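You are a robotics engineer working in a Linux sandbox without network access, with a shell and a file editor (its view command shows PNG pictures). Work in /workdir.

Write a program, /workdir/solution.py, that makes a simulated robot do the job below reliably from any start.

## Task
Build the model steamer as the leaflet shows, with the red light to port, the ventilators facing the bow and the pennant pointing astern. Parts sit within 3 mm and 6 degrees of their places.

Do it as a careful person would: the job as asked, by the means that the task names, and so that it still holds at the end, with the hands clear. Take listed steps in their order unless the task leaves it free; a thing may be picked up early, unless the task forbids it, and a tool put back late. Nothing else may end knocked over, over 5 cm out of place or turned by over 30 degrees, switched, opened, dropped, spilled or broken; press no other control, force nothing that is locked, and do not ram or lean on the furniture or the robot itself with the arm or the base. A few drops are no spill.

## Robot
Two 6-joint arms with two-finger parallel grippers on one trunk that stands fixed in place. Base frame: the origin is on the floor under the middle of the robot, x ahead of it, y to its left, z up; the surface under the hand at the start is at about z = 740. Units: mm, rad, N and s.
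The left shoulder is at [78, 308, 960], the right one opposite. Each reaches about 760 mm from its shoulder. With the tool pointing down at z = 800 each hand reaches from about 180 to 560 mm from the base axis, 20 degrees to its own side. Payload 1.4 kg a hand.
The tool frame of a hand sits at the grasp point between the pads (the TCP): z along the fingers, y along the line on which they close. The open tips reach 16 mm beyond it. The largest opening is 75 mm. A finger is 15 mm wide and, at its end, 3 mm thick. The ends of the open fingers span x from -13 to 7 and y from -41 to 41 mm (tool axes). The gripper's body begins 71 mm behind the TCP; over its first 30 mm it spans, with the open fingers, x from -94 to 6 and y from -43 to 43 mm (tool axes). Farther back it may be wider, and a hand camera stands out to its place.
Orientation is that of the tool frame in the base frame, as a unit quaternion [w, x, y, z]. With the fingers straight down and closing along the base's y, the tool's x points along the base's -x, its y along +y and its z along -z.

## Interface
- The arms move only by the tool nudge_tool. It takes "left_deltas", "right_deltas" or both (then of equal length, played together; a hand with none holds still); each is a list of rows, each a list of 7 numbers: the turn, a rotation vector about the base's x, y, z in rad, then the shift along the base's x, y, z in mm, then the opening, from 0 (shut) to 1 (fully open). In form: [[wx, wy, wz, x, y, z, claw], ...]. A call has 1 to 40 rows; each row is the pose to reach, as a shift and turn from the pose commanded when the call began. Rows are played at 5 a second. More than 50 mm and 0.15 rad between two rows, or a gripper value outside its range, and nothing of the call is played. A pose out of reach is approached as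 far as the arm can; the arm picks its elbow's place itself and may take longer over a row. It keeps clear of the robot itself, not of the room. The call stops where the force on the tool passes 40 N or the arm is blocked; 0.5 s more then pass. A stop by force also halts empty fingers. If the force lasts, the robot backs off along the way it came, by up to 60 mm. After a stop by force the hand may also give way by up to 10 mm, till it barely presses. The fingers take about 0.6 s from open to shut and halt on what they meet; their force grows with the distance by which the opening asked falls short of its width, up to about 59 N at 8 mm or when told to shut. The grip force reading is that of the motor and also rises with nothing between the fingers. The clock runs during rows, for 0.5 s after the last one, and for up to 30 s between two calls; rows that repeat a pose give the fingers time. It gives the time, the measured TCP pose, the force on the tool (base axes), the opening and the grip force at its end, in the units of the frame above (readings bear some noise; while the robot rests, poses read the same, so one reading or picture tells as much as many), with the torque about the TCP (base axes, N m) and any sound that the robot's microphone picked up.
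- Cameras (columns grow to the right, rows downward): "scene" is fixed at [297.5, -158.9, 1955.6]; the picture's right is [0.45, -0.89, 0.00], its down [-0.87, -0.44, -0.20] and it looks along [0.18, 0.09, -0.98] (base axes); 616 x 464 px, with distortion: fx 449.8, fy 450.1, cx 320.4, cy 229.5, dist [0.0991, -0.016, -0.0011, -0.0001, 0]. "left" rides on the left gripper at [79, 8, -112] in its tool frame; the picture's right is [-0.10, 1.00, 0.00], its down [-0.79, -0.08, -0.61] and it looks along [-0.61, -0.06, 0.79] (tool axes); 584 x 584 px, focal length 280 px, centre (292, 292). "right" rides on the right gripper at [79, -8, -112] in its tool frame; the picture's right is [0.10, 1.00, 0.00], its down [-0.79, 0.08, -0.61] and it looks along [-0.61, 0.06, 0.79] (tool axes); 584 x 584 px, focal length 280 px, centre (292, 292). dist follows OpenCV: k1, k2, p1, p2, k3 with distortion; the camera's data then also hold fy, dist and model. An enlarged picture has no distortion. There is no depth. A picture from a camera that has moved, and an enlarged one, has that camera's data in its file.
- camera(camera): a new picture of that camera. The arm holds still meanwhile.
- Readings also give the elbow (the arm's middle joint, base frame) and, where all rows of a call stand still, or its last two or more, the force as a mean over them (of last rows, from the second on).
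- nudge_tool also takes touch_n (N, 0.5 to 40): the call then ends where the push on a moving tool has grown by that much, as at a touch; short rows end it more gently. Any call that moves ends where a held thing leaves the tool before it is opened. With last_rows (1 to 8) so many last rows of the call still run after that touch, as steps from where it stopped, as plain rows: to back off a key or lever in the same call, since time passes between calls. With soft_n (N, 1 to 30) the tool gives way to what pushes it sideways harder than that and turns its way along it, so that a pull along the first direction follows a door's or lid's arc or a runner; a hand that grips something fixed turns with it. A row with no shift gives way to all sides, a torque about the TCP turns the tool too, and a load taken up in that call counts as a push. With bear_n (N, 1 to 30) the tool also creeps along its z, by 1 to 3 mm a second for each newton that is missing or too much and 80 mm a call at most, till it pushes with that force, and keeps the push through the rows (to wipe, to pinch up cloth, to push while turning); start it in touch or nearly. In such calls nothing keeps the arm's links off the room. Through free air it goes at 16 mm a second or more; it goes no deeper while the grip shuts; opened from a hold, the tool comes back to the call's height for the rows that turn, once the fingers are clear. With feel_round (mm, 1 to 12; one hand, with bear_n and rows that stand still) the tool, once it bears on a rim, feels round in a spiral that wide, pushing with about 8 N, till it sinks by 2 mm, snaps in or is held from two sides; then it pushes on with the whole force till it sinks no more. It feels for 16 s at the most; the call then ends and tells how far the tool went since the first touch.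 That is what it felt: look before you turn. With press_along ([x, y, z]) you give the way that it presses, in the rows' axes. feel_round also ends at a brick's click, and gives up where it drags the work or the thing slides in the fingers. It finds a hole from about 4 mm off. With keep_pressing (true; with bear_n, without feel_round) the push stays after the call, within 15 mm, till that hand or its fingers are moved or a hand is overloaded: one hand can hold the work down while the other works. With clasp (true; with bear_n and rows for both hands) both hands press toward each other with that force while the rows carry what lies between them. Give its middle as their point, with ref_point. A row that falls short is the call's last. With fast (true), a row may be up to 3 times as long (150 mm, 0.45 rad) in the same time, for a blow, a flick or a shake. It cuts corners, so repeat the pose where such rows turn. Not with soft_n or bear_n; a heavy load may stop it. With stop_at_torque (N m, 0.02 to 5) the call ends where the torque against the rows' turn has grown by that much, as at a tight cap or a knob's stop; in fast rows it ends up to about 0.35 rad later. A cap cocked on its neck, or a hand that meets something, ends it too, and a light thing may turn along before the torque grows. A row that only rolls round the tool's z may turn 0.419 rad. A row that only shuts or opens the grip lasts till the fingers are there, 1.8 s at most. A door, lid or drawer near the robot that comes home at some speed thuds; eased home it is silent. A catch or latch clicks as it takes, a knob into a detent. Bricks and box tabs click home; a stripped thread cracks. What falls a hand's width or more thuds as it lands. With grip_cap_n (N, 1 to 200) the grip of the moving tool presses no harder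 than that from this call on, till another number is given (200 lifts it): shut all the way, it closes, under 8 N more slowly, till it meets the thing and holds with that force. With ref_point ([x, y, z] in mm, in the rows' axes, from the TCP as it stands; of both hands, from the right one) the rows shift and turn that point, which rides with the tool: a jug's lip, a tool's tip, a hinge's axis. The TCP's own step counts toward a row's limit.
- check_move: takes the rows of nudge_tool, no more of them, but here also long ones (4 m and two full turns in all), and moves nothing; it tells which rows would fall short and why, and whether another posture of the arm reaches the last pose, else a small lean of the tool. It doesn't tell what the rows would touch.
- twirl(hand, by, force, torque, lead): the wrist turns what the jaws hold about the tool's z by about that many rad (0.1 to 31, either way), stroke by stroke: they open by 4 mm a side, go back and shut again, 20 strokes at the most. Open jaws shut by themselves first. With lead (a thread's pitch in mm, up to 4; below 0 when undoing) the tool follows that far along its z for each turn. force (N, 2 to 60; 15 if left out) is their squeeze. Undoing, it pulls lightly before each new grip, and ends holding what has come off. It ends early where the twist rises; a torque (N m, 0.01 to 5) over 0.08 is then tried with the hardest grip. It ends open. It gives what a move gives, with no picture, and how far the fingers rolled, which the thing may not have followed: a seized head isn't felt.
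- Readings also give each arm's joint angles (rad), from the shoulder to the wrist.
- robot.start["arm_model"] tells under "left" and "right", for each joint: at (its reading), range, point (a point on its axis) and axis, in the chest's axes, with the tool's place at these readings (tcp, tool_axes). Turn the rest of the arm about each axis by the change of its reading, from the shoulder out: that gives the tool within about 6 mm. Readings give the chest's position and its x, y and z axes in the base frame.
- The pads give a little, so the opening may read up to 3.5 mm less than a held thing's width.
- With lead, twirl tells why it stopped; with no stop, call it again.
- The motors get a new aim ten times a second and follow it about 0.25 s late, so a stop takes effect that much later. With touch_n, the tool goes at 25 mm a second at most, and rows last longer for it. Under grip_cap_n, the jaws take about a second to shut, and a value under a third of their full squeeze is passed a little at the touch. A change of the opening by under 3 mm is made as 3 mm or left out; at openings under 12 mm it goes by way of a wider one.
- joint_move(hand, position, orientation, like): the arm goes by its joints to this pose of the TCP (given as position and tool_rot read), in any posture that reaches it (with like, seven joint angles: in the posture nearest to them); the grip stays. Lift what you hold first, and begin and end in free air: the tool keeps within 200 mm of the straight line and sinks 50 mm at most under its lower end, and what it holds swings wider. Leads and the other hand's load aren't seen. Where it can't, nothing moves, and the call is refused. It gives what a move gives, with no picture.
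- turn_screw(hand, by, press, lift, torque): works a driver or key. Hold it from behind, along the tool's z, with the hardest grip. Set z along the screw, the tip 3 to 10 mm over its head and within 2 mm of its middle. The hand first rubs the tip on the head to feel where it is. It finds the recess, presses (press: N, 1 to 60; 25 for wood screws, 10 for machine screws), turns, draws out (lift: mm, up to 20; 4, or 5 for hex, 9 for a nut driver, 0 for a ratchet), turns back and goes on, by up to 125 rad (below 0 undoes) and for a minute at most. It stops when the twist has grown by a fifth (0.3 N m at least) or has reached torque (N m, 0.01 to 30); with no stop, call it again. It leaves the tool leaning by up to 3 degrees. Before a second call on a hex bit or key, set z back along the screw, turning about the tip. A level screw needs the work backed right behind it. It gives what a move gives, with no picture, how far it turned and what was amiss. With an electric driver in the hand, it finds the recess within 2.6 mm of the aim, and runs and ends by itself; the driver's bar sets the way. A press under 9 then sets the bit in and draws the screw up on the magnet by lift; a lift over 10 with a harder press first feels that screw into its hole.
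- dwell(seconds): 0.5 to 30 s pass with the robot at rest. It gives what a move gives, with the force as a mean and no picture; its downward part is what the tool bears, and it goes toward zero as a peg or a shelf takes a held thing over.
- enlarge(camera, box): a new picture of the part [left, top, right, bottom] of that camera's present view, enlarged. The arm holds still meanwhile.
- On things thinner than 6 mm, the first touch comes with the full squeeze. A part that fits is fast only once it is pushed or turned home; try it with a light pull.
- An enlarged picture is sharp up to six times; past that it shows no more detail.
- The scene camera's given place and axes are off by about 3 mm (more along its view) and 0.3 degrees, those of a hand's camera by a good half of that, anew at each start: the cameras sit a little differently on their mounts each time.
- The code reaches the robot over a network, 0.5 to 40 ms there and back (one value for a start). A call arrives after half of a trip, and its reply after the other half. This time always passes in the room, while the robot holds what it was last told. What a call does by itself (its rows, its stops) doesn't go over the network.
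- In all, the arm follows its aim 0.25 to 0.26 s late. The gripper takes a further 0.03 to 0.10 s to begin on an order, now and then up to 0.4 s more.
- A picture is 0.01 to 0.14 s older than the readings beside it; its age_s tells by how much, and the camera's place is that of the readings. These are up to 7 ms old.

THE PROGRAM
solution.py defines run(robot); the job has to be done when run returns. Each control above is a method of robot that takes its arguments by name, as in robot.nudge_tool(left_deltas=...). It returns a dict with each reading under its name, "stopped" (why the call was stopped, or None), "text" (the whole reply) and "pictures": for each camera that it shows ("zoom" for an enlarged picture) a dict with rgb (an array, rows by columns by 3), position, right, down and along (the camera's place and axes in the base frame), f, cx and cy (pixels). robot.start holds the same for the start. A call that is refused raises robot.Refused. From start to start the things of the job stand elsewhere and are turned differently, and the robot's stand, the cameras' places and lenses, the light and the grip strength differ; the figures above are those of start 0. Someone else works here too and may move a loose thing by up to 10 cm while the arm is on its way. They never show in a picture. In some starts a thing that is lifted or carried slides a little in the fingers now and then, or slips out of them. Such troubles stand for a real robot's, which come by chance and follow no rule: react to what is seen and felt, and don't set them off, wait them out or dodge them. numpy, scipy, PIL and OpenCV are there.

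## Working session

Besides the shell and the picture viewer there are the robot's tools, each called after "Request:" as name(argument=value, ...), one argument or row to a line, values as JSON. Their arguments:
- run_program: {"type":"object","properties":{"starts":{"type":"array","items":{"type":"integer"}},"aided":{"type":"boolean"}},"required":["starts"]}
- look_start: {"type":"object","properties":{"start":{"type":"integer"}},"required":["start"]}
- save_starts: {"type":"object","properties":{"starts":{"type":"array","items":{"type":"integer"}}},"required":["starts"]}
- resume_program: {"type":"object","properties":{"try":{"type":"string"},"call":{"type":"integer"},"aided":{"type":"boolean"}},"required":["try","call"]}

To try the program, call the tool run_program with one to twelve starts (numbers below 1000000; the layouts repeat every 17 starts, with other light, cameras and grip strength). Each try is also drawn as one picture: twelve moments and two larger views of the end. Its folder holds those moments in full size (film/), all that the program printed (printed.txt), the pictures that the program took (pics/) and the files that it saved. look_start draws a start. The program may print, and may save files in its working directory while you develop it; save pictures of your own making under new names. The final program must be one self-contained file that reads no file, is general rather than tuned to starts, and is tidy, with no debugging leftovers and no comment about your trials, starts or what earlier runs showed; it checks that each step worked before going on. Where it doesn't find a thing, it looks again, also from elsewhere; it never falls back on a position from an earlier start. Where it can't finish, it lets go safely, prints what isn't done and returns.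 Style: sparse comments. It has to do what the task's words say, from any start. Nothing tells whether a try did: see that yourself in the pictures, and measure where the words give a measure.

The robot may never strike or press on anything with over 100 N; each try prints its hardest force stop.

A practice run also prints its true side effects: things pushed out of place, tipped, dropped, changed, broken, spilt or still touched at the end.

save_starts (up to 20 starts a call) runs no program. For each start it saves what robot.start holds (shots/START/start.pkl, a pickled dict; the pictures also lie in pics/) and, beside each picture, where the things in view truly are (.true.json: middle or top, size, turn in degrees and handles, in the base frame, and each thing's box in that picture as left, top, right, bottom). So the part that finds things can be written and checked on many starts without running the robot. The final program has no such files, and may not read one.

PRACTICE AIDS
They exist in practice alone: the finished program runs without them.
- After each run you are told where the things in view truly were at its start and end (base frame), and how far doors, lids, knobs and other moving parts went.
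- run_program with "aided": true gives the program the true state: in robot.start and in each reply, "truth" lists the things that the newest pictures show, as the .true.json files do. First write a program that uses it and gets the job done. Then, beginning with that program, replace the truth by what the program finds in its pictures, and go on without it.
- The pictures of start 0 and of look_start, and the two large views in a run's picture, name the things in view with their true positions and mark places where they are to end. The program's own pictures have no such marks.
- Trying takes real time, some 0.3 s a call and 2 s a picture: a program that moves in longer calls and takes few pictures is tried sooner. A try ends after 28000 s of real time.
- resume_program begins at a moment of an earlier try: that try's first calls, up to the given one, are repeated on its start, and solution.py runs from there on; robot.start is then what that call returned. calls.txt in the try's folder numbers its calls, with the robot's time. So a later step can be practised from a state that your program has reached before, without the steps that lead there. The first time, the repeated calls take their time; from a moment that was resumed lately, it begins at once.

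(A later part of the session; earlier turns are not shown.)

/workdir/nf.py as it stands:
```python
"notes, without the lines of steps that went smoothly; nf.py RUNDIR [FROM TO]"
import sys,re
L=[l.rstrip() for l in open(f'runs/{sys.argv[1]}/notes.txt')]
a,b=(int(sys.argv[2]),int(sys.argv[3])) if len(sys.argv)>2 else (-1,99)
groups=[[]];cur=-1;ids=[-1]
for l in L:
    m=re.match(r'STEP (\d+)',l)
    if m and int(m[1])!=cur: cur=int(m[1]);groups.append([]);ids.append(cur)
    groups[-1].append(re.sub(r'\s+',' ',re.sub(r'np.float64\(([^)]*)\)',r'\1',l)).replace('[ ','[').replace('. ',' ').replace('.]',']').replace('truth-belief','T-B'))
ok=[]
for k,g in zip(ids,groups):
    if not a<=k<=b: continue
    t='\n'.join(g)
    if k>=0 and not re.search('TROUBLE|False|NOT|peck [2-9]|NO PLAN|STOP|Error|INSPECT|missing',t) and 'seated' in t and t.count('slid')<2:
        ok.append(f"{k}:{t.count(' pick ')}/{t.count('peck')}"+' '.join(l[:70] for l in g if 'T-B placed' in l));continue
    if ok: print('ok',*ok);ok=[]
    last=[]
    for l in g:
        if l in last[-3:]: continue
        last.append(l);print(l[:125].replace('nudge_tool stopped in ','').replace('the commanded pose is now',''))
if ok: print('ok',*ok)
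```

```bash
cd /workdir && cat src/zdev.py; cat build.py; export OMP_NUM_THREADS=1 OPENBLAS_NUM_THREADS=1; for s in 100 102 103; do echo "== $s"; python3 nf.py 027_start$s; done
```

```text
import pickle, time, traceback
np.set_printoptions(suppress=True, precision=2, linewidth=200)
LOG = []; SITE = []; RNG = np.random.default_rng(); CAP = 1500
_NOTES = open('notes.txt', 'w')
def note(*a):
    print(*a, file=_NOTES, flush=True)
def watch(site): SITE.append(site)
def snapshot():
    if not SITE: return None
    s = SITE[0]
    return dict(ship=s.ship, scene=s.scene, surveyed=s.surveyed, parts=[(p.name, p.T.copy(), p.step) for p in s.parts],
                arms=[dict(error=a.error.copy(), cov=a.cov.copy(), q=a.q.copy(), lost=a.lost, width=a.width, mount=a.mount, grip=a.grip, grip_doubt=a.grip_doubt,
                           held=s.parts.index(a.held) if a.held in s.parts else None) for a in s.arms])
class Logged:
    def __init__(s, robot):
        s._r = robot; s.start = robot.start; s.truth = {}; s.t = 0; s.n = 0; s.npic = 0; s.Refused = robot.Refused; s.all = []
        s.see(robot.start)
    def see(s, r):
        if 'truth' in r:
            s.truth = r['truth']
            if s.n < 60: s.all += [t for t in r['truth'] if not any(o['name'] == t['name'] and math.dist(o['centre'], t['centre']) < 8 for o in s.all)]
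        s.t = r.get('t', s.t)
    def __getattr__(s, name):
        def call(**kw):
            snap = snapshot() if name in ('camera', 'enlarge') else None
            r = getattr(s._r, name)(**kw)
            s.see(r); s.n += 1
            if r.get('pictures'): s.npic += 1
            LOG.append(dict(call=name, kw=kw, n=s.n, snap=snap, pics=list(r.get('pictures') or {}), r={k: v for k, v in r.items() if k not in ('pictures', 'text')}))
            if r.get('stopped'): note('   STOP', s.n, name, r['stopped'])
            if s.n > CAP: raise KeyboardInterrupt('too many calls')
            return r
        return call
def mark(tag, **kw):
    LOG.append(dict(call='mark', tag=tag, pics=[], at=SITE[0].robot.n, **kw))
NAMES={'long saloon':'saloon','brass binnacle':'binnacle','red side light':'red light','green side light':'green light','cowl ventilator':'ventilator','lookout barrel':'lamp'}
def true_ship(site):
    fm=[t for t in site.robot.all if t['name']=='foremast']
    return pose((fm[0]['centre'][0]+240,fm[0]['centre'][1]+230,750),rz(-math.pi/2)) if fm else None
def truth(site, part, tag, arm=None, pool=None):
    ts=[t for t in (pool or site.robot.truth or []) if NAMES.get(t['name'],t['name'])==part.name]
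    S=true_ship(site)
    if not ts or S is None: return
    T=inv(site.ship)@(arm.pose()@arm.grip if arm else part.T);mid=apply(T,part.shape.centre)
    t=min(ts,key=lambda t:norm(apply(inv(S),t['centre'])-mid));c=apply(inv(S),t['centre'])
    dy=0 if part.kind.round or t['tilt']>20 else wrap((t['yaw']*DEG+math.pi/2+math.pi*(part.name=='flagstaff')-yaw_of(T))*len(part.kind.same))/len(part.kind.same)/DEG
    mark('truth',name=part.name,what=tag,d=c-mid,dy=dy,tilt=t['tilt'])
    if norm(c-mid)>(4 if tag=='survey' else 2.5) or abs(dy)>(8 if tag=='survey' else 3) or abs(t['tilt']-tilt_of(T)/DEG)>(8 if tag=='survey' else 3):
        note(f'   truth-belief {tag} {part.name}',(c-mid).round(1),f"dyaw {dy:.0f} tilt {t['tilt']}/{tilt_of(T)/DEG:.0f} at",c.round())
def survey_truth(site):
    if site.robot.n<70:
        for p in site.parts: truth(site,p,'survey',pool=site.robot.all)
def describe(site,m):
    G=m.grasp;a=m.arm;T0=m.start.T@G;T1=m.goal.T@G
    return f"{m.part.name} {a.hand[0]} w{m.width:.0f} t{180-tilt_of(T0)/DEG:.0f}>{180-tilt_of(T1)/DEG:.0f} ln{math.asin(T1[2,1])/DEG:.0f} e{a.solve(T0)[2]/DEG:.0f}/{a.solve(T1)[2]/DEG:.0f} fr{m.start.free:.0f}/{m.goal.free:.0f} c{m.cost:.0f}"+('' if m.goal.station.step is not None else f' ->{apply(inv(site.ship),m.goal.T[:3,3]).round()}t{tilt_of(m.goal.T)/DEG:.0f}')
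_run = run
def run(robot):
    robot = Logged(robot); t0 = time.process_time()
    try:
        (globals().get('main') or _run)(robot)
    except BaseException:
        print(traceback.format_exc()[-700:]); note(traceback.format_exc())
    print('calls', robot.n, 'pics', robot.npic, 't', robot.t, 'cpu', round(time.process_time() - t0), 'MB', __import__('resource').getrusage(0).ru_maxrss // 1024)
    pickle.dump(LOG, open('log.pkl', 'wb'))
import sys,glob
tail=sys.argv[1] if len(sys.argv)>1 else None
s=''.join(open(f).read() for f in sorted(glob.glob('src/[a-y]_*.py')))
if tail=='final': s=''.join(l for l in s.splitlines(True) if not l.rstrip().endswith('#D'))
else: s+='\n'+open('src/zdev.py').read()+'\n'+(open(tail).read() if tail else '')
compile(s,'solution.py','exec')
open('solution.py','w').write(s)
print(len(s.splitlines()),'lines')
== 100
ship [585.77 22.14 750 ] -90.2 0.68
fingers left 0.79 [0.02 -0.61 -1.58]
fingers right 0.74 [0.53 2.6 -3.71]
survey: missing []
ok 0:1/1 1:1/1 2:2/1 3:1/1 4:1/1 5:1/1
STEP 6 n 244 pick ventilator r w19 t60>60 ln0 e89/65 fr12/4 c12
STEP 6 n 255 hold ventilator r w18 t60>60 ln4 e60/60 fr8/8 c7
 peck 0 n1 lead 10 land [0.4 0 ] rot [0.1 -0.5 -0.5] h 19 -> [-0.1 -0.3 1.4]
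 in drop 5 h 1.4 seen [-0.3 0.9 -1.5 -0.1 0.5 1 ]
 seated ventilator sup 0.79 n 313 v2 [-0.4 -0.5 -5.1 0.2 0.2 0.3]
 NOT home
STEP 6 n 275 pick ventilator r w18 t72>72 ln0 e71/63 fr8/8 c15
 seated ventilator sup 0.82 n 262 v2 [-0.1 -0.3 -4.6 0.2 0.3 0.2]
STEP 6 n 287 hold ventilator r w18 t72>72 ln-2 e66/66 fr8/8 c6
 peck 0 n1 lead 10 land [0.1 -0.6] rot [0 0 -0.4] h 17 -> [-0.3 -1.2 0.5]
 in drop 0.0 h 0.5 seen [1.3 0.8 -0.6 0.5 -0 0.7]
 seated ventilator sup 0.83 n 265 v2 [-0.2 -0.3 -2.1 0.3 0.2 0.2]
 T-B placed ventilator [0.4 -0 0.7] dyaw -3 tilt 0/0 at [18 38 140]
ok 7:1/1 8:1/2 9:1/1 10:1/1 11:1/1 12:1/1
STEP 13 n 484 pick hatch cover r w47 t49>48 ln-6 e101/53 fr12/12 c9
STEP 13 n 494 hold hatch cover r w46 t50>50 ln-8 e59/59 fr12/12 c5
 slid [3.22 2.59 -2.8 0.79 -1.39 -2.64]
STEP 13 n 499 hold hatch cover r w46 t53>53 ln-4 e49/49 fr10/10 c7
 slid [1.38 -3.35 0.53 -1.5 0 0.95]
STEP 13 n 503 hold hatch cover r w46 t53>49 ln-3 e53/42 fr0/12 c11
 peck 0 n2 lead 6.6 land [0.1 0.5] rot [0.3 0.1 -0 ] h 14 -> [-0 0.6 0.6]
 in drop 1.5999999999999996 h 0.6 seen [1.4 1.3 -0.2 0.3 0.1 1.2]
 seated hatch cover sup 0.53 n 406 v2 [0.1 0.1 0.3 -0.2 0.2 0 ]
ok 14:1/1 15:1/1 16:1/1
STEP 17 n 625 pick flagstaff r w6 t34>36 ln0 e144/141 fr20/20 c19 ->[330 -240 0]t0
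STEP 17 n 636 hold flagstaff r w6 t36>36 ln-0 e141/141 fr20/20 c0 ->[330 -240 0]t0
 peck 0 n2 lead 20 land [0.4 -0.1] rot [-0.3 -0.2 0.4] h 28 -> [0.5 -0 12.9]
 in drop 0.0 h -0.2 seen [0.4 -0.1 0.4 0.5 0.5 -0.4]
 from above [329.73 -240.08 0.08] lean 2 yaw 118 660
STEP 17 n 661 pick flagstaff l w6 t59>60 ln0 e68/116 fr12/3 c14
TROUBLE 671 the flagstaff sticks, or cannot be made out in the fingers
 from above [329.97 -240.09 0.08] lean 3 yaw 118 675
STEP 17 n 676 pick flagstaff l w6 t60>60 ln0 e69/116 fr12/3 c17
TROUBLE 687 the flagstaff sticks, or cannot be made out in the fingers
 from above [330.51 -240.55 1.13] lean 3 yaw 113 691
STEP 17 n 692 pick flagstaff l w6 t61>60 ln0 e70/116 fr12/3 c20
TROUBLE 702 the flagstaff sticks, or cannot be made out in the fingers
 from above [330.43 -241.07 0.92] lean 4 yaw 113 706
STEP 17 n 707 pick flagstaff l w6 t62>60 ln0 e71/116 fr12/3 c23
TROUBLE 717 the flagstaff sticks, or cannot be made out in the fingers
 from above [330.62 -241.05 0.9 ] lean 5 yaw 114 721
STEP 17 n 722 pick flagstaff l w6 t62>60 ln0 e71/116 fr12/3 c26
TROUBLE 732 the flagstaff sticks, or cannot be made out in the fingers
 from above [330.57 -240.96 0.73] lean 5 yaw 114 736
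STEP 17 n 737 pick flagstaff l w6 t62>60 ln0 e71/116 fr12/3 c29
TROUBLE 747 the flagstaff sticks, or cannot be made out in the fingers
 from above [329.56 -235.84 18.95] lean 7 yaw 80 751
STEP 17 n 752 pick flagstaff l w6 t66>66 ln0 e41/121 fr10/4 c18
 changed [-0.21 9.56 0.29 1.39 -0.98 -19.6 ]
STEP 17 n 755 pick flagstaff l w6 t56>54 ln0 e62/106 fr11/4 c38 ->[-208 0 63]t0
TROUBLE 765 the flagstaff sticks, or cannot be made out in the fingers
 from above [330.75 -241.58 1.11] lean 5 yaw 78 769
STEP 17 n 770 pick flagstaff l w6 t67>66 ln0 e78/121 fr20/8 c39 ->[-208 0 63]t0
TROUBLE 781 the flagstaff sticks, or cannot be made out in the fingers
 from above [330.64 -241.08 0.89] lean 4 yaw 84 785
STEP 17 n 785 pick flagstaff r w6 t10>12 ln0 e124/122 fr20/20 c40 ->[230 -240 0]t0
STEP 17 n 795 hold flagstaff r w6 t11>11 ln-0 e122/122 fr20/20 c0 ->[230 -240 0]t0
 peck 0 n1 lead 20 land [0.6 -0.1] rot [0.3 -0.8 -0.5] h 27 -> [-2.7 -2.8 10.6]
 in drop 0.0 h -1.1 seen [0.1 0.1 -0 -0.1 -0.4 -0.8]
 from above [226.99 -243.27 0.86] lean 22 yaw 12 815
STEP 17 n 816 pick flagstaff l w6 t48>66 ln0 e70/106 fr20/11 c37 ->[-208 0 63]t0
STEP 17 n 826 hold flagstaff l w5 t64>64 ln0 e104/104 fr12/12 c3 ->[-208 0 63]t0
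 peck 0 n1 lead 22 land [0.4 -0.2] rot [-0.5 -0.4 0.1] h 31 -> [3.5 -0.7 21.6]
 peck 1 n2 lead 22 land [-0.6 0.3] rot [-0.4 0 0.2] h 28 -> [-4.5 -0.6 8.2]
 in drop 0.0 h -0.1 seen [0.8 -0.9 3.6 0 0.3 0.2]
 from above [-208.01 0.02 62.52] lean 1 yaw 126 850
STEP 17 n 850 pick flagstaff l w6 t72>72 ln0 e83/125 fr8/4 c19
STEP 17 n 860 hold flagstaff l w6 t73>73 ln-3 e126/126 fr8/8 c12
 peck 0 n2 lead 22 land [0.2 -0.4] rot [0.6 -0.9 0.1] h 29 -> [-0.6 -0.4 12.8]
 in drop 0.0 h 4.7 seen [0.9 1.1 -1.8 -0.2 -0.1 5.1]
 from above [-208.11 0.02 62.6 ] lean 0 yaw 175 882
 seated flagstaff sup 0.91 n 308 v2 [-0.5 -0 -4.7 -0.2 0.2 -0.1]
 NOT home
STEP 17 n 884 pick flagstaff l w6 t66>66 ln0 e121/121 fr4/4 c21
 seated flagstaff sup 0.76 n 405 v2 [-0.4 -0 -4.7 -0.2 0.2 0.3]
STEP 17 n 898 hold flagstaff l w6 t66>66 ln0 e122/122 fr4/4 c8
 peck 0 n1 lead 22 land [0.1 -0.1] rot [-0.1 -0.4 -0.2] h 30 -> [-0.9 -0.2 12.3]
 in drop 0.0 h 0.2 seen [0.1 -0.8 0.1 0 0.3 0.1]
 from above [-208.04 0.04 62.6 ] lean 1 yaw 180 917
 seated flagstaff sup 0.90 n 318 v2 [-0.6 -0.1 -0 -0 0.2 -0.1]
ok 18:2/1
== 102
ship [579.26 -87.09 750 ] -90.0 0.68
fingers left 0.8 [2.05 0.93 -0.85]
fingers right 0.79 [1.33 -0.61 1.24]
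survey: missing []
ok 0:1/1
STEP 1 n 77 pick boat deck r w10 t36>36 ln0 e122/60 fr12/20 c3
STEP 1 n 86 hold boat deck r w10 t36>36 ln0 e61/61 fr20/20 c1
 STOP 87 row 6 (right hand): the held thing left the tool;  the measured one
TROUBLE 87 the arm stopped short: stopped in row 6 (right hand): the held thing left the tool;  the 
look_around: missing []
STEP 1 n 98 pick boat deck r w10 t42>42 ln0 e116/69 fr12/20 c3
STEP 1 n 108 hold boat deck r w10 t42>42 ln-0 e68/68 fr20/20 c1
 peck 0 n2 lead 11.5 land [0 0.6] rot [-0.1 -0.5 -0 ] h 21 -> [-1 -0.1 0.5]
 in drop 0.0 h 0.5 seen [-0.1 0.5 -0 -0.3 -0.2 0.6]
 seated boat deck sup 0.63 n 499 v2 [-0.1 -0 -0.2 -0.2 -0.3 0.2]
ok 2:2/1 3:1/1 4:1/1 5:1/1 6:1/1 T-B placed ventilator [0.4 -1 0.7] dyaw -3 tilt 0/0 at [18 37 140] 7:1/1 8:1/1 9:1/1 10:2/1 11:2/1 12:1/1 13:1/1 14:1/1 15:1/1 16:1/1
STEP 17 n 644 pick flagstaff r w6 t8>6 ln0 e110/109 fr20/20 c18 ->[230 -240 0]t0
STEP 17 n 656 hold flagstaff r w6 t7>7 ln-0 e108/108 fr20/20 c0 ->[230 -240 0]t0
 peck 0 n2 lead 20 land [-0.7 0.2] rot [0 -0.9 0.5] h 27 -> [-3.6 -0.9 9.3]
 in drop 0.0 h -0.1 seen [-0.2 0.1 -0.3 -2 -0.5 -0.1]
 from above [233.2 -243.07 0.86] lean 22 yaw 121 677
STEP 17 n 677 pick flagstaff r w6 t16>36 ln0 e129/138 fr20/20 c21 ->[230 -240 0]t0
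STEP 17 n 688 hold flagstaff r w6 t33>33 ln-1 e136/136 fr20/20 c0 ->[230 -240 0]t0
 peck 0 n2 lead 20 land [-0.1 -0.2] rot [-0.1 -1.2 -0.8] h 28 -> [-2.3 0.5 10.8]
 in drop 0.0 h 0.2 seen [0 0.2 1.4 -1.2 0.6 0.1]
 from above [233.32 -243.04 0.89] lean 22 yaw 125 709
STEP 17 n 709 pick flagstaff r w6 t17>36 ln0 e125/138 fr20/20 c24 ->[230 -240 0]t0
STEP 17 n 722 hold flagstaff r w6 t36>36 ln0 e138/138 fr20/20 c0 ->[230 -240 0]t0
 peck 0 n2 lead 20 land [-0 0.7] rot [-0.7 -1.2 -0.2] h 29 -> [-3.1 2.3 10.7]
 in drop 0.0 h -0.2 seen [0.6 0.1 2.6 -2.1 2.2 0.1]
 from above [233.24 -243 0.86] lean 22 yaw 122 743
STEP 17 n 743 pick flagstaff r w6 t16>36 ln0 e128/138 fr20/20 c27 ->[230 -240 0]t0
STEP 17 n 756 hold flagstaff r w6 t35>35 ln-0 e135/135 fr20/20 c0 ->[230 -240 0]t0
 peck 0 n2 lead 20 land [0.5 -0.6] rot [-0.7 -0.6 -0.3] h 28 -> [-2.7 -0.2 10.5]
 in drop 0.0 h 0.1 seen [1.1 -0.2 0.6 -0.6 1.7 0.1]
 from above [230 -243.35 0.46] lean 17 yaw 119 777
STEP 17 n 778 pick flagstaff l w6 t59>60 ln0 e73/113 fr6/4 c15
TROUBLE 789 the flagstaff sticks, or cannot be made out in the fingers
 from above [233.22 -243.06 0.85] lean 22 yaw 122 793
STEP 17 n 793 pick flagstaff r w6 t16>36 ln0 e128/138 fr20/20 c33 ->[230 -240 0]t0
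STEP 17 n 805 hold flagstaff r w6 t36>36 ln-0 e138/138 fr20/20 c0 ->[230 -240 0]t0
 peck 0 n1 lead 20 land [-0 0.1] rot [-0.3 -0.8 -0.2] h 26 -> [-2.7 0.5 10.5]
 in drop 0.0 h 0.1 seen [0.4 0 0.6 -1.4 0.5 0.1]
 from above [233.3 -243.05 0.88] lean 22 yaw 125 826
STEP 17 n 826 pick flagstaff r w6 t17>36 ln0 e125/138 fr20/20 c36 ->[230 -240 0]t0
STEP 17 n 839 hold flagstaff r w6 t35>35 ln0 e138/138 fr20/20 c0 ->[230 -240 0]t0
 peck 0 n3 lead 20 land [0.5 0.3] rot [-0.2 -0.9 -0.4] h 26 -> [-2.6 1.4 11.1]
 in drop 0.0 h -0.1 seen [0.5 0.1 0.7 -1.2 1.3 0.1]
 from above [230.25 -243.44 0.45] lean 17 yaw 123 861
STEP 17 n 862 pick flagstaff l w6 t64>66 ln0 e80/118 fr10/4 c17
TROUBLE 872 the flagstaff sticks, or cannot be made out in the fingers
 from above [231.45 -243.34 0.59] lean 19 yaw 119 876
STEP 17 n 877 pick flagstaff l w6 t63>60 ln0 e78/113 fr4/4 c23
STEP 17 n 887 hold flagstaff l w6 t64>64 ln-0 e117/117 fr4/4 c13
 peck 0 n2 lead 22 land [-0.1 0 ] rot [0 -0.1 -0.2] h 29 -> [-0.4 0.5 13.4]
 in drop 0.0 h 3.5 seen [0.2 0.6 -0.4 -0.7 0.3 3.9]
 from above [-207.9 -0 62.53] lean 1 yaw -176 910
 seated flagstaff sup 0.81 n 321 v2 [-1.5 0.1 4.4 -0.4 -0 -0 ]
 NOT home
STEP 17 n 912 pick flagstaff l w6 t61>60 ln0 e63/48 fr20/20 c7
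 seated flagstaff sup 0.72 n 537 v2 [-1.5 -0.1 4.3 0.1 -0 -0.1]
STEP 17 n 927 hold flagstaff l w6 t61>61 ln0 e49/49 fr20/20 c5
 peck 0 n3 lead 22 land [-0.7 0.3] rot [-0.1 -1 0.9] h 30 -> [-0.4 -0.6 17.1]
 in drop 0.0 h -0.2 seen [-0.2 -0.2 0.9 -0.5 -0.7 -1.4]
 from above [-207.96 0.04 62.56] lean 2 yaw -173 949
 seated flagstaff sup 0.81 n 341 v2 [-1.6 0.4 7.3 -0.2 -0 -0 ]
 NOT home
STEP 17 n 951 pick flagstaff l w6 t62>60 ln0 e69/48 fr20/20 c8
 seated flagstaff sup 0.75 n 554 v2 [-1.6 0.1 7.2 0.3 -0.1 -0.1]
STEP 17 n 966 hold flagstaff l w6 t60>60 ln0 e48/48 fr20/20 c5
 slid [3.92 -0.95 -2.62 -0.69 0.73 -1.17]
STEP 17 n 970 hold flagstaff l w6 t60>61 ln-6 e57/46 fr0/20 c40
 peck 0 n3 lead 22 land [-0.4 -0.1] rot [-0.8 -0.6 0.8] h 26 -> [0.5 -0.4 15.4]
 in drop 0.0 h 14.2 seen [-0.5 0.5 6.7 0.6 -0.2 15 ]
 from above [-207.81 -0.14 61.92] lean 2 yaw -180 994
 seated flagstaff sup 0.79 n 316 v2 [-1.6 1 0.3 -0.3 -0.2 0.1]
STEP 18 n 996 pick lamp l w18 t31>30 ln0 e52/68 fr12/15 c8 ->[15 -225 0]t0
STEP 18 n 1005 hold lamp l w18 t30>30 ln-0 e68/68 fr14/14 c0 ->[15 -225 0]t0
STEP 18 n 1014 pick lamp r w18 t42>42 ln0 e109/81 fr16/20 c3
 refit False 0.01 239
TROUBLE 1017 the lamp is not where it was
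look_around: missing []
STEP 18 n 1026 pick lamp r w18 t36>36 ln0 e119/69 fr20/20 c5
STEP 18 n 1035 hold lamp r w17 t36>36 ln-1 e69/69 fr13/13 c2
 peck 0 n2 lead 45 land [0.3 -0.1] rot [0.6 -0.1 -0.6] h 54 -> [-0.5 -0.1 30.9]
 in drop 0.0 h -0.1 seen [-0.8 0.5 -0.3 -2.7 -1.2 0.2]
 seated lamp sup 0.77 n 219 v2 [-0.1 -0 1.3 0.3 -0.1 -0.1]
 seated lifeboat sup 0.78 n 251 v2 [0.3 0.1 0.6 0.1 0.1 0.3]
 seated lifeboat sup 0.71 n 479 v2 [0.2 0.4 0.1 -0.1 -0.2 0.3]
 seated hatch cover sup 0.75 n 411 v2 [0.1 0.7 -0.3 -0.1 -0.5 -0 ]
 seated stern cabin sup 0.81 n 412 v2 [0.2 0.5 -0.1 0.2 -0.4 0 ]
 seated mainmast sup 0.78 n 371 v2 [0 -0.1 -0.4 -0.4 -0.3 0.4]
 seated flagstaff sup 0.72 n 418 v2 [-1.3 1 0.7 0.1 0.1 -0 ]
 seated funnel sup 0.85 n 460 v2 [-0 -0.2 1.6 0.1 -0.1 0.2]
 seated ventilator sup 0.76 n 273 v2 [0.4 -0.2 -0.4 0.3 0.3 0.1]
 seated ventilator sup 0.72 n 343 v2 [0.1 -0 -1.6 -0.2 -0.1 0.2]
 seated red light sup 0.78 n 167 v2 [-0 0.2 -1.4 -0.2 -0.1 0.1]
 seated green light sup 0.85 n 310 v2 [-0.2 0.1 -0.5 -0.1 0.1 0 ]
 seated binnacle sup 0.72 n 225 v2 [-0.1 0.2 -0.6 -0.1 0 0.2]
 seated capstan sup 0.87 n 178 v2 [-0.1 -0.2 -1.3 -0.1 -0.2 0.1]
 seated hatch cover sup 0.78 n 416 v2 [-0.2 0.7 0.1 0 -0.2 0 ]
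 seated lamp sup 0.52 n 225 v2 [0.7 -0.3 -0.3 -0.3 0.4 -0.3]
== 103
ship [583.63 -24.99 750 ] -90.0 0.76
fingers left 0.84 [-0.88 0.05 1.3 ]
fingers right 0.67 [-1.27 0.74 1.85]
survey: missing []
ok 0:1/1 1:1/1 2:2/1 3:1/1 4:1/1 5:1/1 6:2/1 7:1/1 8:1/1 9:1/1 10:1/1 11:1/1 12:1/1 13:1/1 14:1/1 15:1/1
STEP 16 n 569 pick mainmast l w10 t54>54 ln0 e56/87 fr20/15 c6
TROUBLE 581 the mainmast sticks, or cannot be made out in the fingers
STEP 16 n 581 pick mainmast l w10 t60>60 ln0 e63/76 fr20/12 c8
STEP 16 n 593 hold mainmast l w10 t59>59 ln0 e75/75 fr12/12 c4
 peck 0 n2 lead 22 land [0.2 0.1] rot [-0.4 -1.3 -1.6] h 29 -> [-0.1 0.1 9.7]
 in drop 8 h 9.7 seen [0 -0.2 -1.8 -0.3 -0.3 9.4]
 seated mainmast sup 0.71 n 313 v2 [-0.3 0.3 -4.4 -0.1 -0.4 0.4]
 from above [329.81 -240 0.02] lean 2 yaw 0 617
STEP 17 n 617 pick flagstaff r w6 t35>36 ln0 e91/139 fr20/20 c20 ->[230 -240 0]t0
STEP 17 n 627 hold flagstaff r w6 t36>36 ln-0 e139/139 fr20/20 c0 ->[230 -240 0]t0
 peck 0 n6 lead 20 land [-0.6 -0.2] rot [0.1 -1.6 1.4] h 26 -> [-2.8 -1.7 11.6]
 in drop 0.0 h -0.3 seen [-1 0.4 -0.7 -2.5 -2.1 -0.2]
 from above [230.66 -244.72 2.06] lean 17 yaw 101 653
STEP 17 n 654 pick flagstaff l w6 t54>60 ln0 e67/115 fr11/4 c11
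STEP 17 n 664 hold flagstaff l w6 t61>61 ln-0 e116/116 fr4/4 c13
STEP 17 n 674 hold flagstaff l w6 t64>64 ln0 e119/119 fr8/8 c10
 peck 0 n1 lead 22 land [-0.2 0.6] rot [-0.5 -0.1 0.5] h 30 -> [-0.5 0.2 13.7]
 in drop 0.0 h 0.4 seen [0.3 1.2 -0.2 -1.2 0.5 0 ]
 from above [-208.13 0.15 62.45] lean 2 yaw 172 694
 seated flagstaff sup 0.90 n 314 v2 [-0.2 -1.5 -7.9 -0.1 0.4 -0 ]
 NOT home
STEP 17 n 696 pick flagstaff l w6 t66>66 ln0 e58/79 fr5/6 c13
 seated flagstaff sup 0.76 n 511 v2 [-0.1 -1.5 -7.8 0.1 0.2 -0.2]
STEP 17 n 710 hold flagstaff l w6 t67>67 ln0 e81/81 fr4/4 c8
 peck 0 n1 lead 22 land [0.1 -0.1] rot [0.4 -0.1 0.2] h 31 -> [-0.4 0.5 10.3]
 in drop 0.0 h 0.1 seen [-0.6 -0.3 0.1 -0.2 0 -0.1]
 from above [-207.8 -0.05 62.59] lean 1 yaw -180 730
 lost? 0.64 76 0.7
 seated flagstaff sup 0.84 n 308 v2 [-1.4 0.3 0.1 -0.3 -0.1 0.1]
ok 18:2/1
```

```bash
cd /workdir && export OMP_NUM_THREADS=1 OPENBLAS_NUM_THREADS=1; for s in 105 106; do echo "== $s"; python3 nf.py 027_start$s; done
```

```text
== 105
ship [580.51 -84.21 750 ] -89.9 0.74
fingers left 0.85 [-0.47 -1.46 1.3 ]
fingers right 0.81 [-1.6 1.55 1.75]
survey: missing []
ok 0:1/1 1:1/1 2:2/1 3:1/1 4:1/1 5:1/1 6:2/1 7:2/1 8:1/2 9:1/1 10:2/1 11:2/1
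STEP 12 n 505 pick hatch cover l w47 t50>48 ln6 e96/51 fr13/12 c10
STEP 12 n 514 hold hatch cover l w46 t51>51 ln7 e56/56 fr12/12 c5
 slid [-3.15 -0.2 2.32 2.15 1.15 1.21]
STEP 12 n 519 hold hatch cover l w46 t51>51 ln3 e44/44 fr12/12 c10
 peck 0 n4 lead 6.6 land [0.3 -0.1] rot [0.2 -0.6 -0.2] h 16 -> [0.4 -3.3 8.4]
 peck 1 n3 lead 6.6 land [0.9 0.3] rot [-0.2 -0.1 0.2] h 15 -> [1.6 -1.8 7.8]
 peck 2 n1 lead 6.6 land [-1 0] rot [-0.3 0.3 0.3] h 13 -> [-0.6 -0.7 2 ]
 in drop 0.0 h 2.0 seen [0.2 1.4 0.4 0.2 1.5 1.3]
 seated hatch cover sup 0.80 n 361 v2 [-0.1 0.1 -0.2 -0 -0.4 -0 ]
ok 13:2/1 14:1/1 15:1/1 16:1/1
STEP 17 n 691 pick flagstaff r w6 t38>36 ln0 e101/91 fr20/20 c18 ->[230 -240 0]t0
STEP 17 n 701 hold flagstaff r w6 t35>35 ln-1 e92/92 fr20/20 c0 ->[230 -240 0]t0
 slid [-3.08 0.61 6.18 -0.38 -0.64 1.23]
STEP 17 n 706 hold flagstaff r w6 t35>35 ln0 e94/94 fr20/20 c0 ->[230 -240 0]t0
 peck 0 n3 lead 20 land [-0.5 -0.2] rot [0.3 -1.3 0.3] h 27 -> [-3 -0.2 8.4]
 in drop 0.0 h -1.4 seen [-0 -0.6 -0.1 1.3 0.7 -1.8]
 from above [228.93 -234.66 2.06] lean 7 yaw 122 727
STEP 17 n 727 pick flagstaff r w6 t30>36 ln0 e121/120 fr20/17 c21 ->[230 -240 0]t0
STEP 17 n 737 hold flagstaff r w6 t36>36 ln-0 e121/121 fr20/20 c0 ->[230 -240 0]t0
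 peck 0 n6 lead 20 land [-0.3 0 ] rot [-0.5 -1 -1.3] h 26 -> [-2.2 -0.3 8.6]
 in drop 0.0 h -0.6 seen [0.1 0.2 -0.3 -2 1.5 -0.5]
 from above [233.13 -242.99 0.74] lean 22 yaw 121 761
STEP 17 n 761 pick flagstaff r w6 t16>36 ln0 e135/144 fr20/20 c24 ->[230 -240 0]t0
STEP 17 n 772 hold flagstaff r w6 t36>36 ln-0 e142/142 fr20/20 c0 ->[230 -240 0]t0
 slid [-2.17 -1.63 2.58 -0.74 0.41 -1.14]
STEP 17 n 776 hold flagstaff r w6 t37>37 ln-1 e139/139 fr16/16 c0 ->[230 -240 0]t0
 peck 0 n1 lead 20 land [-0.2 -0.1] rot [-1.2 -1.2 -0.1] h 27 -> [-1.7 -0.1 11.8]
 in drop 0.0 h 0.3 seen [1.8 -1 1.5 0.3 0.9 -0.4]
 from above [228.22 -243.11 0.28] lean 16 yaw 119 796
STEP 17 n 797 pick flagstaff l w6 t61>66 ln0 e71/116 fr20/4 c13
STEP 17 n 807 hold flagstaff l w6 t65>65 ln-0 e115/115 fr4/4 c8
 peck 0 n1 lead 22 land [0.5 0 ] rot [-0.4 -0.8 -0.6] h 32 -> [-1.1 0.3 10.8]
 in drop 0.0 h -1.0 seen [0.6 -0.8 0.6 0.6 0.3 0.1]
 from above [-207.85 -0.05 62.55] lean 1 yaw -180 827
 seated flagstaff sup 0.90 n 316 v2 [-1.4 0.1 0 -0.1 -0.1 0 ]
ok 18:2/1
== 106
ship [576.13 25.81 750 ] -90.0 0.68
fingers left 0.83 [-3.68 -1.64 2.59]
fingers right 0.7 [-1.9 -1.15 -1.89]
survey: missing []
 T-B survey ventilator [-0.7 -2.1 0.4] dyaw 27 tilt 0/6 at [358 -24 22]
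ok 0:1/1 1:2/1 2:1/1 3:1/1 4:1/1
STEP 5 n 219 pick lifeboat l w20 t36>36 ln0 e124/59 fr12/8 c3
STEP 5 n 228 hold lifeboat l w19 t37>37 ln-0 e60/60 fr8/8 c3
 peck 0 n4 lead 7 land [0.6 -0.4] rot [1.2 -0.7 0.4] h 15 -> [1.3 -2.3 7.6]
 peck 1 n1 lead 7 land [-0.1 0.6] rot [1.6 -0.4 0.2] h 15 -> [1.5 -1.3 7.4]
 T-B hover lifeboat [-2.2 1.1 -0.7] dyaw -0 tilt 1/1 at [-53 -36 144]
 peck 2 n1 lead 7 land [-0.5 -0.8] rot [1 -0.1 0.3] h 16 -> [0.7 -2.9 7.6]
 peck 3 n1 lead 7 land [-0.5 1.3] rot [0.5 -0.3 0.3] h 15 -> [-0.1 0.8 0.4]
 in drop 0.0 h 0.4 seen [0.8 1.3 0.6 -0.6 0.1 0.7]
 seated lifeboat sup 0.74 n 515 v2 [-0 0.4 0.4 -0.1 0.1 0.2]
ok 6:1/1 7:2/1 8:1/1 9:1/1 10:1/1 11:2/1 12:1/1 13:1/2 14:1/1 15:1/1 16:1/1
STEP 17 n 628 pick flagstaff r w6 t34>36 ln0 e144/141 fr20/20 c17 ->[330 -240 0]t0
STEP 17 n 639 hold flagstaff r w6 t36>36 ln-0 e140/140 fr20/20 c0 ->[330 -240 0]t0
 peck 0 n3 lead 20 land [-0.1 0.1] rot [-0.1 -0.9 -0.3] h 27 -> [-0.5 0.3 12.2]
 in drop 0.0 h 0.2 seen [0.3 -0.1 0.3 -0 0.5 -0.3]
 from above [329.91 -240.11 0.09] lean 3 yaw 119 664
STEP 17 n 665 pick flagstaff l w6 t60>60 ln0 e70/119 fr12/4 c12
TROUBLE 676 the flagstaff sticks, or cannot be made out in the fingers
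 from above [329.96 -240.11 0.09] lean 3 yaw 123 680
STEP 17 n 681 pick flagstaff l w6 t60>60 ln0 e70/119 fr12/4 c15
TROUBLE 692 the flagstaff sticks, or cannot be made out in the fingers
 from above [330.26 -240.1 0.1 ] lean 3 yaw 122 696
STEP 17 n 697 pick flagstaff l w6 t60>60 ln0 e70/119 fr12/4 c18
TROUBLE 708 the flagstaff sticks, or cannot be made out in the fingers
 from above [330.38 -240.06 0.08] lean 3 yaw 123 712
STEP 17 n 713 pick flagstaff l w6 t60>60 ln0 e70/119 fr12/4 c21
TROUBLE 725 the flagstaff sticks, or cannot be made out in the fingers
 from above [330.37 -240.78 0.83] lean 4 yaw 123 729
STEP 17 n 730 pick flagstaff l w6 t61>60 ln0 e71/119 fr14/4 c24
TROUBLE 741 the flagstaff sticks, or cannot be made out in the fingers
 from above [330.56 -240.68 0.7 ] lean 4 yaw 122 745
STEP 17 n 746 pick flagstaff l w6 t60>60 ln0 e66/115 fr13/0 c26
TROUBLE 758 the flagstaff sticks, or cannot be made out in the fingers
 from above [330.66 -240.22 2.42] lean 4 yaw 124 762
STEP 17 n 763 pick flagstaff l w6 t62>60 ln0 e72/119 fr19/4 c28
TROUBLE 774 the flagstaff sticks, or cannot be made out in the fingers
 from above [330.72 -240.73 0.59] lean 5 yaw 124 778
STEP 17 n 779 pick flagstaff l w6 t60>60 ln0 e66/115 fr13/0 c30
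TROUBLE 791 the flagstaff sticks, or cannot be made out in the fingers
 from above [330.79 -240.6 0.41] lean 5 yaw 124 795
STEP 17 n 796 pick flagstaff l w6 t61>60 ln0 e72/119 fr12/4 c32
TROUBLE 807 the flagstaff sticks, or cannot be made out in the fingers
 from above [330.79 -240.96 0.91] lean 5 yaw 124 811
STEP 17 n 812 pick flagstaff l w6 t60>60 ln0 e66/115 fr14/0 c34
TROUBLE 823 the flagstaff sticks, or cannot be made out in the fingers
 from above [330.74 -240.71 0.55] lean 5 yaw 124 827
STEP 17 n 828 pick flagstaff l w6 t61>60 ln0 e72/119 fr13/4 c35
TROUBLE 839 the flagstaff sticks, or cannot be made out in the fingers
 from above [330.78 -240.84 0.74] lean 5 yaw 123 843
STEP 17 n 844 pick flagstaff l w6 t60>60 ln0 e66/115 fr13/0 c37
TROUBLE 855 the flagstaff sticks, or cannot be made out in the fingers
 from above [330.67 -240.06 0.42] lean 5 yaw 124 859
STEP 17 n 860 pick flagstaff l w6 t61>60 ln0 e72/119 fr12/4 c39
TROUBLE 871 the flagstaff sticks, or cannot be made out in the fingers
 from above [330.75 -240.94 0.64] lean 5 yaw 124 875
STEP 17 n 876 pick flagstaff l w6 t60>60 ln0 e66/115 fr13/0 c41
TROUBLE 887 the flagstaff sticks, or cannot be made out in the fingers
 from above [330.76 -240.61 0.36] lean 5 yaw 124 891
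STEP 17 n 891 pick flagstaff r w6 t11>6 ln0 e107/118 fr20/20 c42 ->[230 -240 0]t0
STEP 17 n 902 hold flagstaff r w6 t6>6 ln-0 e118/118 fr20/20 c0 ->[230 -240 0]t0
 peck 0 n1 lead 20 land [-0.3 -0.5] rot [0.1 -0.2 -0.6] h 27 -> [-1.3 -2.1 9.8]
 in drop 0.0 h -0.8 seen [-0.1 -0.5 0.2 -0.7 -1.3 -0.6]
 from above [227 -243.21 0.87] lean 22 yaw 28 922
STEP 17 n 923 pick flagstaff l w6 t45>66 ln0 e76/108 fr20/11 c36 ->[-208 0 63]t0
STEP 17 n 934 hold flagstaff l w6 t66>66 ln0 e108/108 fr12/12 c4 ->[-208 0 63]t0
 peck 0 n1 lead 22 land [0.2 -0.2] rot [0 -0.3 -0 ] h 30 -> [3.3 0.7 21.6]
 peck 1 n3 lead 22 land [-0.7 -0.5] rot [0.1 0.4 -0.3] h 29 -> [1.8 -0.5 21.9]
 peck 2 n2 lead 22 land [1 1.2] rot [1.1 0.5 -0.6] h 29 -> [4.9 0.5 21.8]
 peck 3 n2 lead 22 land [-1.4 0.2] rot [-0.2 0.5 0.5] h 29 -> [-1.9 -0.3 12.1]
 in drop 0.0 h 0.1 seen [0.2 -0.2 0.6 0 0.3 0 ]
 from above [-208.11 0.1 62.55] lean 0 yaw 123 970
STEP 17 n 970 pick flagstaff l w6 t72>72 ln0 e79/128 fr8/8 c17
STEP 17 n 980 hold flagstaff l w6 t72>72 ln0 e128/128 fr8/8 c6
 peck 0 n1 lead 22 land [0.1 0.4] rot [-0 -0.6 0 ] h 31 -> [-0.7 0.5 14.3]
 in drop 0.0 h -0.0 seen [-0.3 -0.7 0.1 0.3 0.1 -0.2]
 from above [-207.89 -0.02 62.55] lean 1 yaw -180 999
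 seated flagstaff sup 0.88 n 321 v2 [-1.4 0.1 0 -0.2 -0.1 -0 ]
ok 18:1/1
```

```bash
cd /workdir && cat src/j_plan.py
```

```text
# ---------------------------------------------------------------- choosing the hand, the grasp and where to change grasp

BACK = 45.0
HOVER = 22.0


class Station:
    """A pose in which a part can stay, how far it slides into it, and the cost of each arm and grasp there."""

    def __init__(self, T, lead=0.0, toll=0.0, step=None):
        self.T, self.lead, self.toll, self.step = T, lead, toll, step
        self.drop = 0.0 if step is None or LEAFLET[step][0] == 'flagstaff' else np.clip(lead - 5, 0, 8)
        self.after = self
        self.exact, self.cost, self.turn, self.free = False, None, None, None


class Stop:
    """The part's pose at one end of a move, and how wide the hand opens there."""

    def __init__(self, part, station, grasps, arm, g):
        self.station, self.turn, self.free = station, part.kind.same[station.turn[arm, g]], station.free[arm, g]
        self.T, self.cost = station.T @ self.turn, station.cost[arm, g]
        self.opening = np.clip(grasps.width[g] + np.clip(self.free + 1.5, 4, 18), 13, OPEN)


class Move:
    def __init__(self, site, part, grasps, arm, g, start, goal, cost):
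        self.part, self.arm, self.grasp, self.width, self.cost = part, site.arms[arm], grasps.T[g], grasps.width[g], cost
        self.start, self.goal = (Stop(part, station, grasps, arm, g) for station in (start, goal))


def reach_cost(site, arm, Ts, station):
    """How awkward these tool poses are, with the ways to them along the fingers and from above."""
    spare = leeway(arm.solve(Ts))
    ok = spare > 1.5
    near = Ts[ok]
    back, raised = near @ pose((0, 0, -BACK)), arm.solve(pose((0, 0, station.lead + HOVER / 2)) @ near)
    least = np.min([spare[ok], leeway(arm.solve(back)) + 1, leeway(raised) + 1], 0)
    camera = near[:, 2, :3] @ arm.mount[:3, 3]
    from_trunk = site.hand.from_trunk(back)
    cost = np.full(spare.shape, np.inf)
    cost[ok] = np.where((least > 1.5) & (from_trunk > 0), 1 + near[:, 2, 2], np.inf)
    wishes = ((12, least, 6), (80, camera, 60), (30, from_trunk, 25), (66, np.nan_to_num(raised[:, 2]) / DEG, 10 if station.lead > 5 else 24))
    cost[ok] += sum((np.maximum(0, wanted - have) / unit) ** 2 for wanted, have, unit in wishes)
    return cost


def rate(site, part, station, grasps, room=None):
    """Fills in a station's costs; without the room, only the table or the mat counts as an obstacle."""
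    Ts = (station.T @ part.kind.same)[:, None] @ grasps.T
    floor = MAT_TOP - MAT_THICK if room else min(MAT_TOP, apply(station.T, part.shape.points)[:, 2].min())
    widths, free = np.ceil(grasps.width / 2) * 2, np.zeros(Ts.shape[:2])
    for width in np.unique(widths):
        some = Ts[:, widths == width]
        free[:, widths == width] = 3 * ((some[..., 2, :3] @ site.hand.corners(width + 2).T).min(-1) + some[..., 2, 3] + station.drop - floor)
    free[(part.kind.same[:, 2, 2] < 0) & (station.step is not None)] = 0
    costs = np.full((2, *free.shape), np.inf)
    for arm, cost in zip(site.arms, costs):
        cost[free > 1] = reach_cost(site, arm, Ts[free > 1], station)
    for width in np.unique(widths) if room else ():
        for back in (0, 15, BACK):
            wanted = np.isfinite(costs.min(0)) & (widths == width) & (free > 0.4)
            some = pose((0, 0, station.drop)) @ Ts[wanted] @ pose((0, 0, -back))
            free[wanted] = np.minimum(free[wanted], 0.1 * back + room.clearance(some, site.hand.points(width + 2), 3))
    costs += np.where(free > 0.4, (np.maximum(0, 12 - free) / 3.5) ** 2 + 4 * (free < 1), np.inf)
    if part.kind.spins and station.step is not None:
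        costs += 10 * grasps.snagging(site.hand, part.shape, station.drop + 3)
    for arm, cost in zip(site.arms, costs) if room else ():
        cost[np.isfinite(cost)] += np.where(room.above(arm.limb(arm.solve(Ts[np.isfinite(cost)]))) > 0, 0, np.inf)
    station.cost, station.turn, station.exact = costs.min(1), costs.argmin(1), room is not None
    station.free = free[station.turn, np.arange(len(widths))]


def free_spots(site, kind, room, T, raised):
    """Stations where the part can lie as in the pose T, on the table or raised on the ship: the roomiest, well apart."""
    X, Y = (np.mgrid[-190:191:5.0, -30:1:5.0] if raised else np.mgrid[-480:481:15.0, -270:10:15.0]).reshape(2, -1)
    middle = apply(T, kind.mass_centre) * (1, 1, 0)
    places = apply(site.ship, np.c_[X, Y, 0 * X]) * (1, 1, 0)
    points = thinned(apply(T, kind.rim) * (1, 1, 0), kind.shape.radius / 6) - middle
    core = np.vstack([points * min(1.3, 0.3 + 14 / kind.shape.radius), box(-8, 8, -8, 8, 0, 0)])
    under = room.heights.ravel()[room.cells(places[:, None] + core)]
    places[:, 2] = under.max(1)
    places = places[(np.ptp(under, axis=1) < 0.5) & ((places[:, 2] > MAT_TOP + 1) == raised) & (places[:, 2] < MAT_TOP + 110)]
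    if not len(places):
        return []
    spare = room.clearance(np.array([pose(place + UP) for place in places]), points, 100)
    others = norm(places[:, None] - [p.middle() for p in site.parts], axis=2)
    spare += (spare > 19) * np.minimum(np.sort(others, 1)[:, 1], 90) / 5
    found = []
    for i in np.argsort(-spare):
        if spare[i] > 7 and len(found) < 12 and all(norm(places[i, :2] - other.T[:2, 3]) > 75 for other in found):
            found.append(Station(shifted(T, places[i] - middle), 0, ((38 - spare[i]) / 20) ** 2 + 4 * raised))
    return found


def stopovers(site, part, room, thorough):
    """Places where a part can be set down and taken again."""
    kind, found = part.kind, []
    turns = [pose(R=rz(a * DEG)) for a in range(0, 360, 30)]
    own = turns[:max(1, 12 // len(kind.same))]
    for T, lead, name in site.sockets(part.name) if kind.round or not kind.pegs_apart else []:
        if all(norm((T - other.T)[:2, 3]) > 8 for other in site.lying(part)):
            found += [Station(T @ turn, lead, (name != part.name) + (T[2, 3] > MAT_TOP + 30)) for turn in own]
    for k, rest in enumerate(kind.rests):
        tipping, on_end = kind.tipping(rest), abs(rest[2, 2]) > 0.99
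        if (tipping < 10 * DEG and (on_end or not kind.round)) or (k and part.T[2, 2] > 0.75 and not thorough):
            continue
        for T in [turn @ rest for turn in (own if on_end else turns)]:
            spots = free_spots(site, kind, room, T, False)
            spots += free_spots(site, kind, room, T, True) if thorough and not k else []
            for station in spots:
                station.toll += 3 * bool(k)
                rocks = thorough and tipping > 15 * DEG and (on_end or not kind.round) and station.T[2, 3] < MAT_TOP + 60
                found += [station, *(tipped(site, kind, station, tipping) if rocks else [])]
    return found


def tipped(site, kind, station, tipping):
    """Stations at which the part is let go on its edge, so that it rocks down onto its face."""
    found = []
    radials = [math.atan2(*(station.T[:3, 3] - arm.foot[:3, 3])[1::-1]) for arm in site.arms]
    ways = [a + b for a in radials for b in (0, math.pi)]
    if not kind.round:
        side = min(station.T[:3, :2].T, key=lambda axis: abs(axis[2]))
        ways = [math.atan2(side[1], side[0]) + k * math.pi / 2 for k in range(4)]
    for way in ways:
        move = twist(np.r_[rz(way)[:, 1] * min(0.6 * tipping, 22 * DEG), 0, 0, 0], station.T[:3, 3])
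        rise = apply(station.T, kind.shape.points)[:, 2].min() - apply(move @ station.T, kind.shape.points)[:, 2].min()
        found.append(Station(shifted(move @ station.T, UP * rise), 0, station.toll + 3))
        found[-1].after = station
    return found


def lead_of(site, part):
    """How far a part has to rise to come free."""
    rises = [T[2, 3] + lead - part.T[2, 3] for T, lead, _ in site.sockets(part.name) if norm((T - part.T)[:2, 3]) < 6]
    return max([0, *rises]) + 3


def cheapest(site, part, start, seat, stations, grasps, room, toll):
    """The first leg of the cheapest way from start to seat: where it ends, the arm and grasp, and the whole cost."""
    stations = [seat, *stations]
    after = [stations.index(station.after) for station in stations]
    tolls = np.array([toll + station.toll for station in stations])
    for _ in range(80):
        costs = np.array([station.cost for station in stations])
        value = np.r_[0, np.full(len(stations) - 1, np.inf)]
        for _ in range(4):
            onward = costs + value[:, None, None] + grasps.cost
            value[1:] = ((costs + onward.min(0)).min((1, 2))[after] + tolls)[1:]
        chain, here = [], start
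        while here is not seat and len(chain) < 5:
            total = here.cost + onward
            k, *index = np.unravel_index(total.argmin(), total.shape)
            chain.append((stations[k], index, total.min()))
            here = stations[k].after
        rough = {end for station, _, _ in chain for end in (station, station.after) if not end.exact}
        if np.isinf(chain[0][2]):
            break
        if not rough:
            return chain[0]
        for station in rough:
            rate(site, part, station, grasps, room)
    return None


def departure(site, part, room):
    """The grasps for a part and its present station; for a part in hand, that grasp is the only one there."""
    grasps, start = site.grasps(part), Station(part.T, lead_of(site, part))
    for k, arm in enumerate(site.arms):
        if arm.held is part:
            own = in_hand(arm)
            grasps = Grasps(own + list(zip(grasps.T, grasps.width, grasps.cost)))
            size = (2, len(grasps.cost))
            start.cost, start.turn, start.free = np.full(size, np.inf), np.zeros(size, int), np.zeros(size)
            start.cost[k, :len(own)] = 0
            return grasps, start
    rate(site, part, start, grasps, room)
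    return grasps, start


def in_hand(arm):
    """The present grasp, also as if the part could be set down a little askew."""
    G = inv(arm.grip)
    across = unit(G[:3, 1] * (1, 1, 0))
    most, toll = 3 if arm.held.kind.pegs_apart else 6, 0.6 if arm.held.name in RACK_HOLES else 0.15
    return [(pose(R=rotmat((a * across + b * np.cross(UP, across)) * DEG)) @ G, arm.width + 1, toll * (a * a + b * b))
            for a in range(-most, most + 1, 3) for b in range(-most, most + 1, 3) if a * a + b * b < 1.3 * most ** 2]


def narrowed(grasps, stations):
    """The best grasps for each of these stations and a sample of the others; the stations keep only those."""
    rng = np.random.default_rng(0)
    keep = [rng.permutation(len(grasps.cost))[:150]]
    for row in (row for station in stations for row in station.cost + grasps.cost):
        good = np.argsort(row)[:np.isfinite(row).sum()]
        keep += [good[:15], rng.permutation(good[:400])[:45], rng.permutation(good)[:30]]
    keep = np.unique(np.concatenate(keep))
    for station in stations:
        station.cost, station.turn, station.free = (a[:, keep] for a in (station.cost, station.turn, station.free))
    return grasps.only(keep)


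def plan(site, part, step):
    """The first move on the cheapest way of a part to its seat."""
    room, seat = site.room(but=part, step=step), Station(site.seat(step), LEAFLET[step][4], step=step)
    grasps, start = departure(site, part, room)
    rate(site, part, seat, grasps, room)
    toll, least = 4 + 3 * site.stopovers[part.name], sum((s.cost + grasps.cost).min() for s in (start, seat))
    if np.isinf(least):
        return None
    best = cheapest(site, part, start, seat, [], grasps, room, toll)
    if best is None or best[2] > least + toll + 1:
        grasps = narrowed(grasps, [start, seat])
        for thorough in (False, True):
            stations = stopovers(site, part, room, thorough)
            for station in stations:
                rate(site, part, station, grasps)
            best = cheapest(site, part, start, seat, stations, grasps, room, toll) or best
            if best and best[2] < least + 2 * toll + 6:
                break
    return best and Move(site, part, grasps, *best[1], start, best[0], best[2])


def any_way_up(site, arm, room):
    """Stations at which the held part is let go just above the table, whichever way up it then is."""
    found = []
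    for yaw, tilt in itertools.product(range(-60, 61, 30), (0, 25, 50)):
        T = tool((0, 0, 0), yaw * DEG, tilt * DEG)
        T[2, 3] = 2 - apply(T, site.carried(arm, OPEN))[:, 2].min()
        found += free_spots(site, arm.held.kind, room, T @ arm.grip, False)
    for station in found:
        station.toll += 25
    return found


def plan_aside(site, part, away_from=None):
    """A move of a part to a free spot."""
    room = site.room(but=part)
    grasps, start = departure(site, part, room)
    grasps = narrowed(grasps, [start])
    stations = [station for station in stopovers(site, part, room, part.T[2, 2] < 0.75) if station.T[2, 3] < MAT_TOP + 70
                and (away_from is None or norm(station.T[:3, 3] - away_from) > 110 + part.shape.radius)
                and (part.refusals < 3 or not station.lead)]
    stations += [station for arm in site.arms if arm.held is part for station in any_way_up(site, arm, room)]
    for station in stations:
        rate(site, part, station, grasps)
    for _ in range(60 if stations else 0):
        totals = np.array([start.cost + station.cost + grasps.cost + station.toll for station in stations])
        k, *index = np.unravel_index(totals.argmin(), totals.shape)
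        if stations[k].exact and np.isfinite(totals.min()):
            return Move(site, part, grasps, *index, start, stations[k], totals.min())
        rate(site, part, stations[k], grasps, room)
    return None


def revised(site, move):
    """The move for the part as it really sits in the hand, down to the seat if there is room; None if it is too hard now."""
    part, old, k = move.part, move.goal.station, site.arms.index(move.arm)
    room, grasps, options = site.room(but=part, step=old.step), Grasps(in_hand(move.arm)), []
    for drop in {0.0, old.drop}:
        station = Station(old.T, old.lead, old.toll, old.step)
        station.drop, station.after = drop, old.after
        rate(site, part, station, grasps, room)
        costs = station.cost[k] + grasps.cost
        options.append(Move(site, part, grasps, k, costs.argmin(), station, station, costs.min() + 0.8 * bool(drop)))
    best = min(options, key=lambda option: option.cost)
    best.goal.cost = move.goal.cost
    return best if best.cost < move.goal.cost + 7 else None
```

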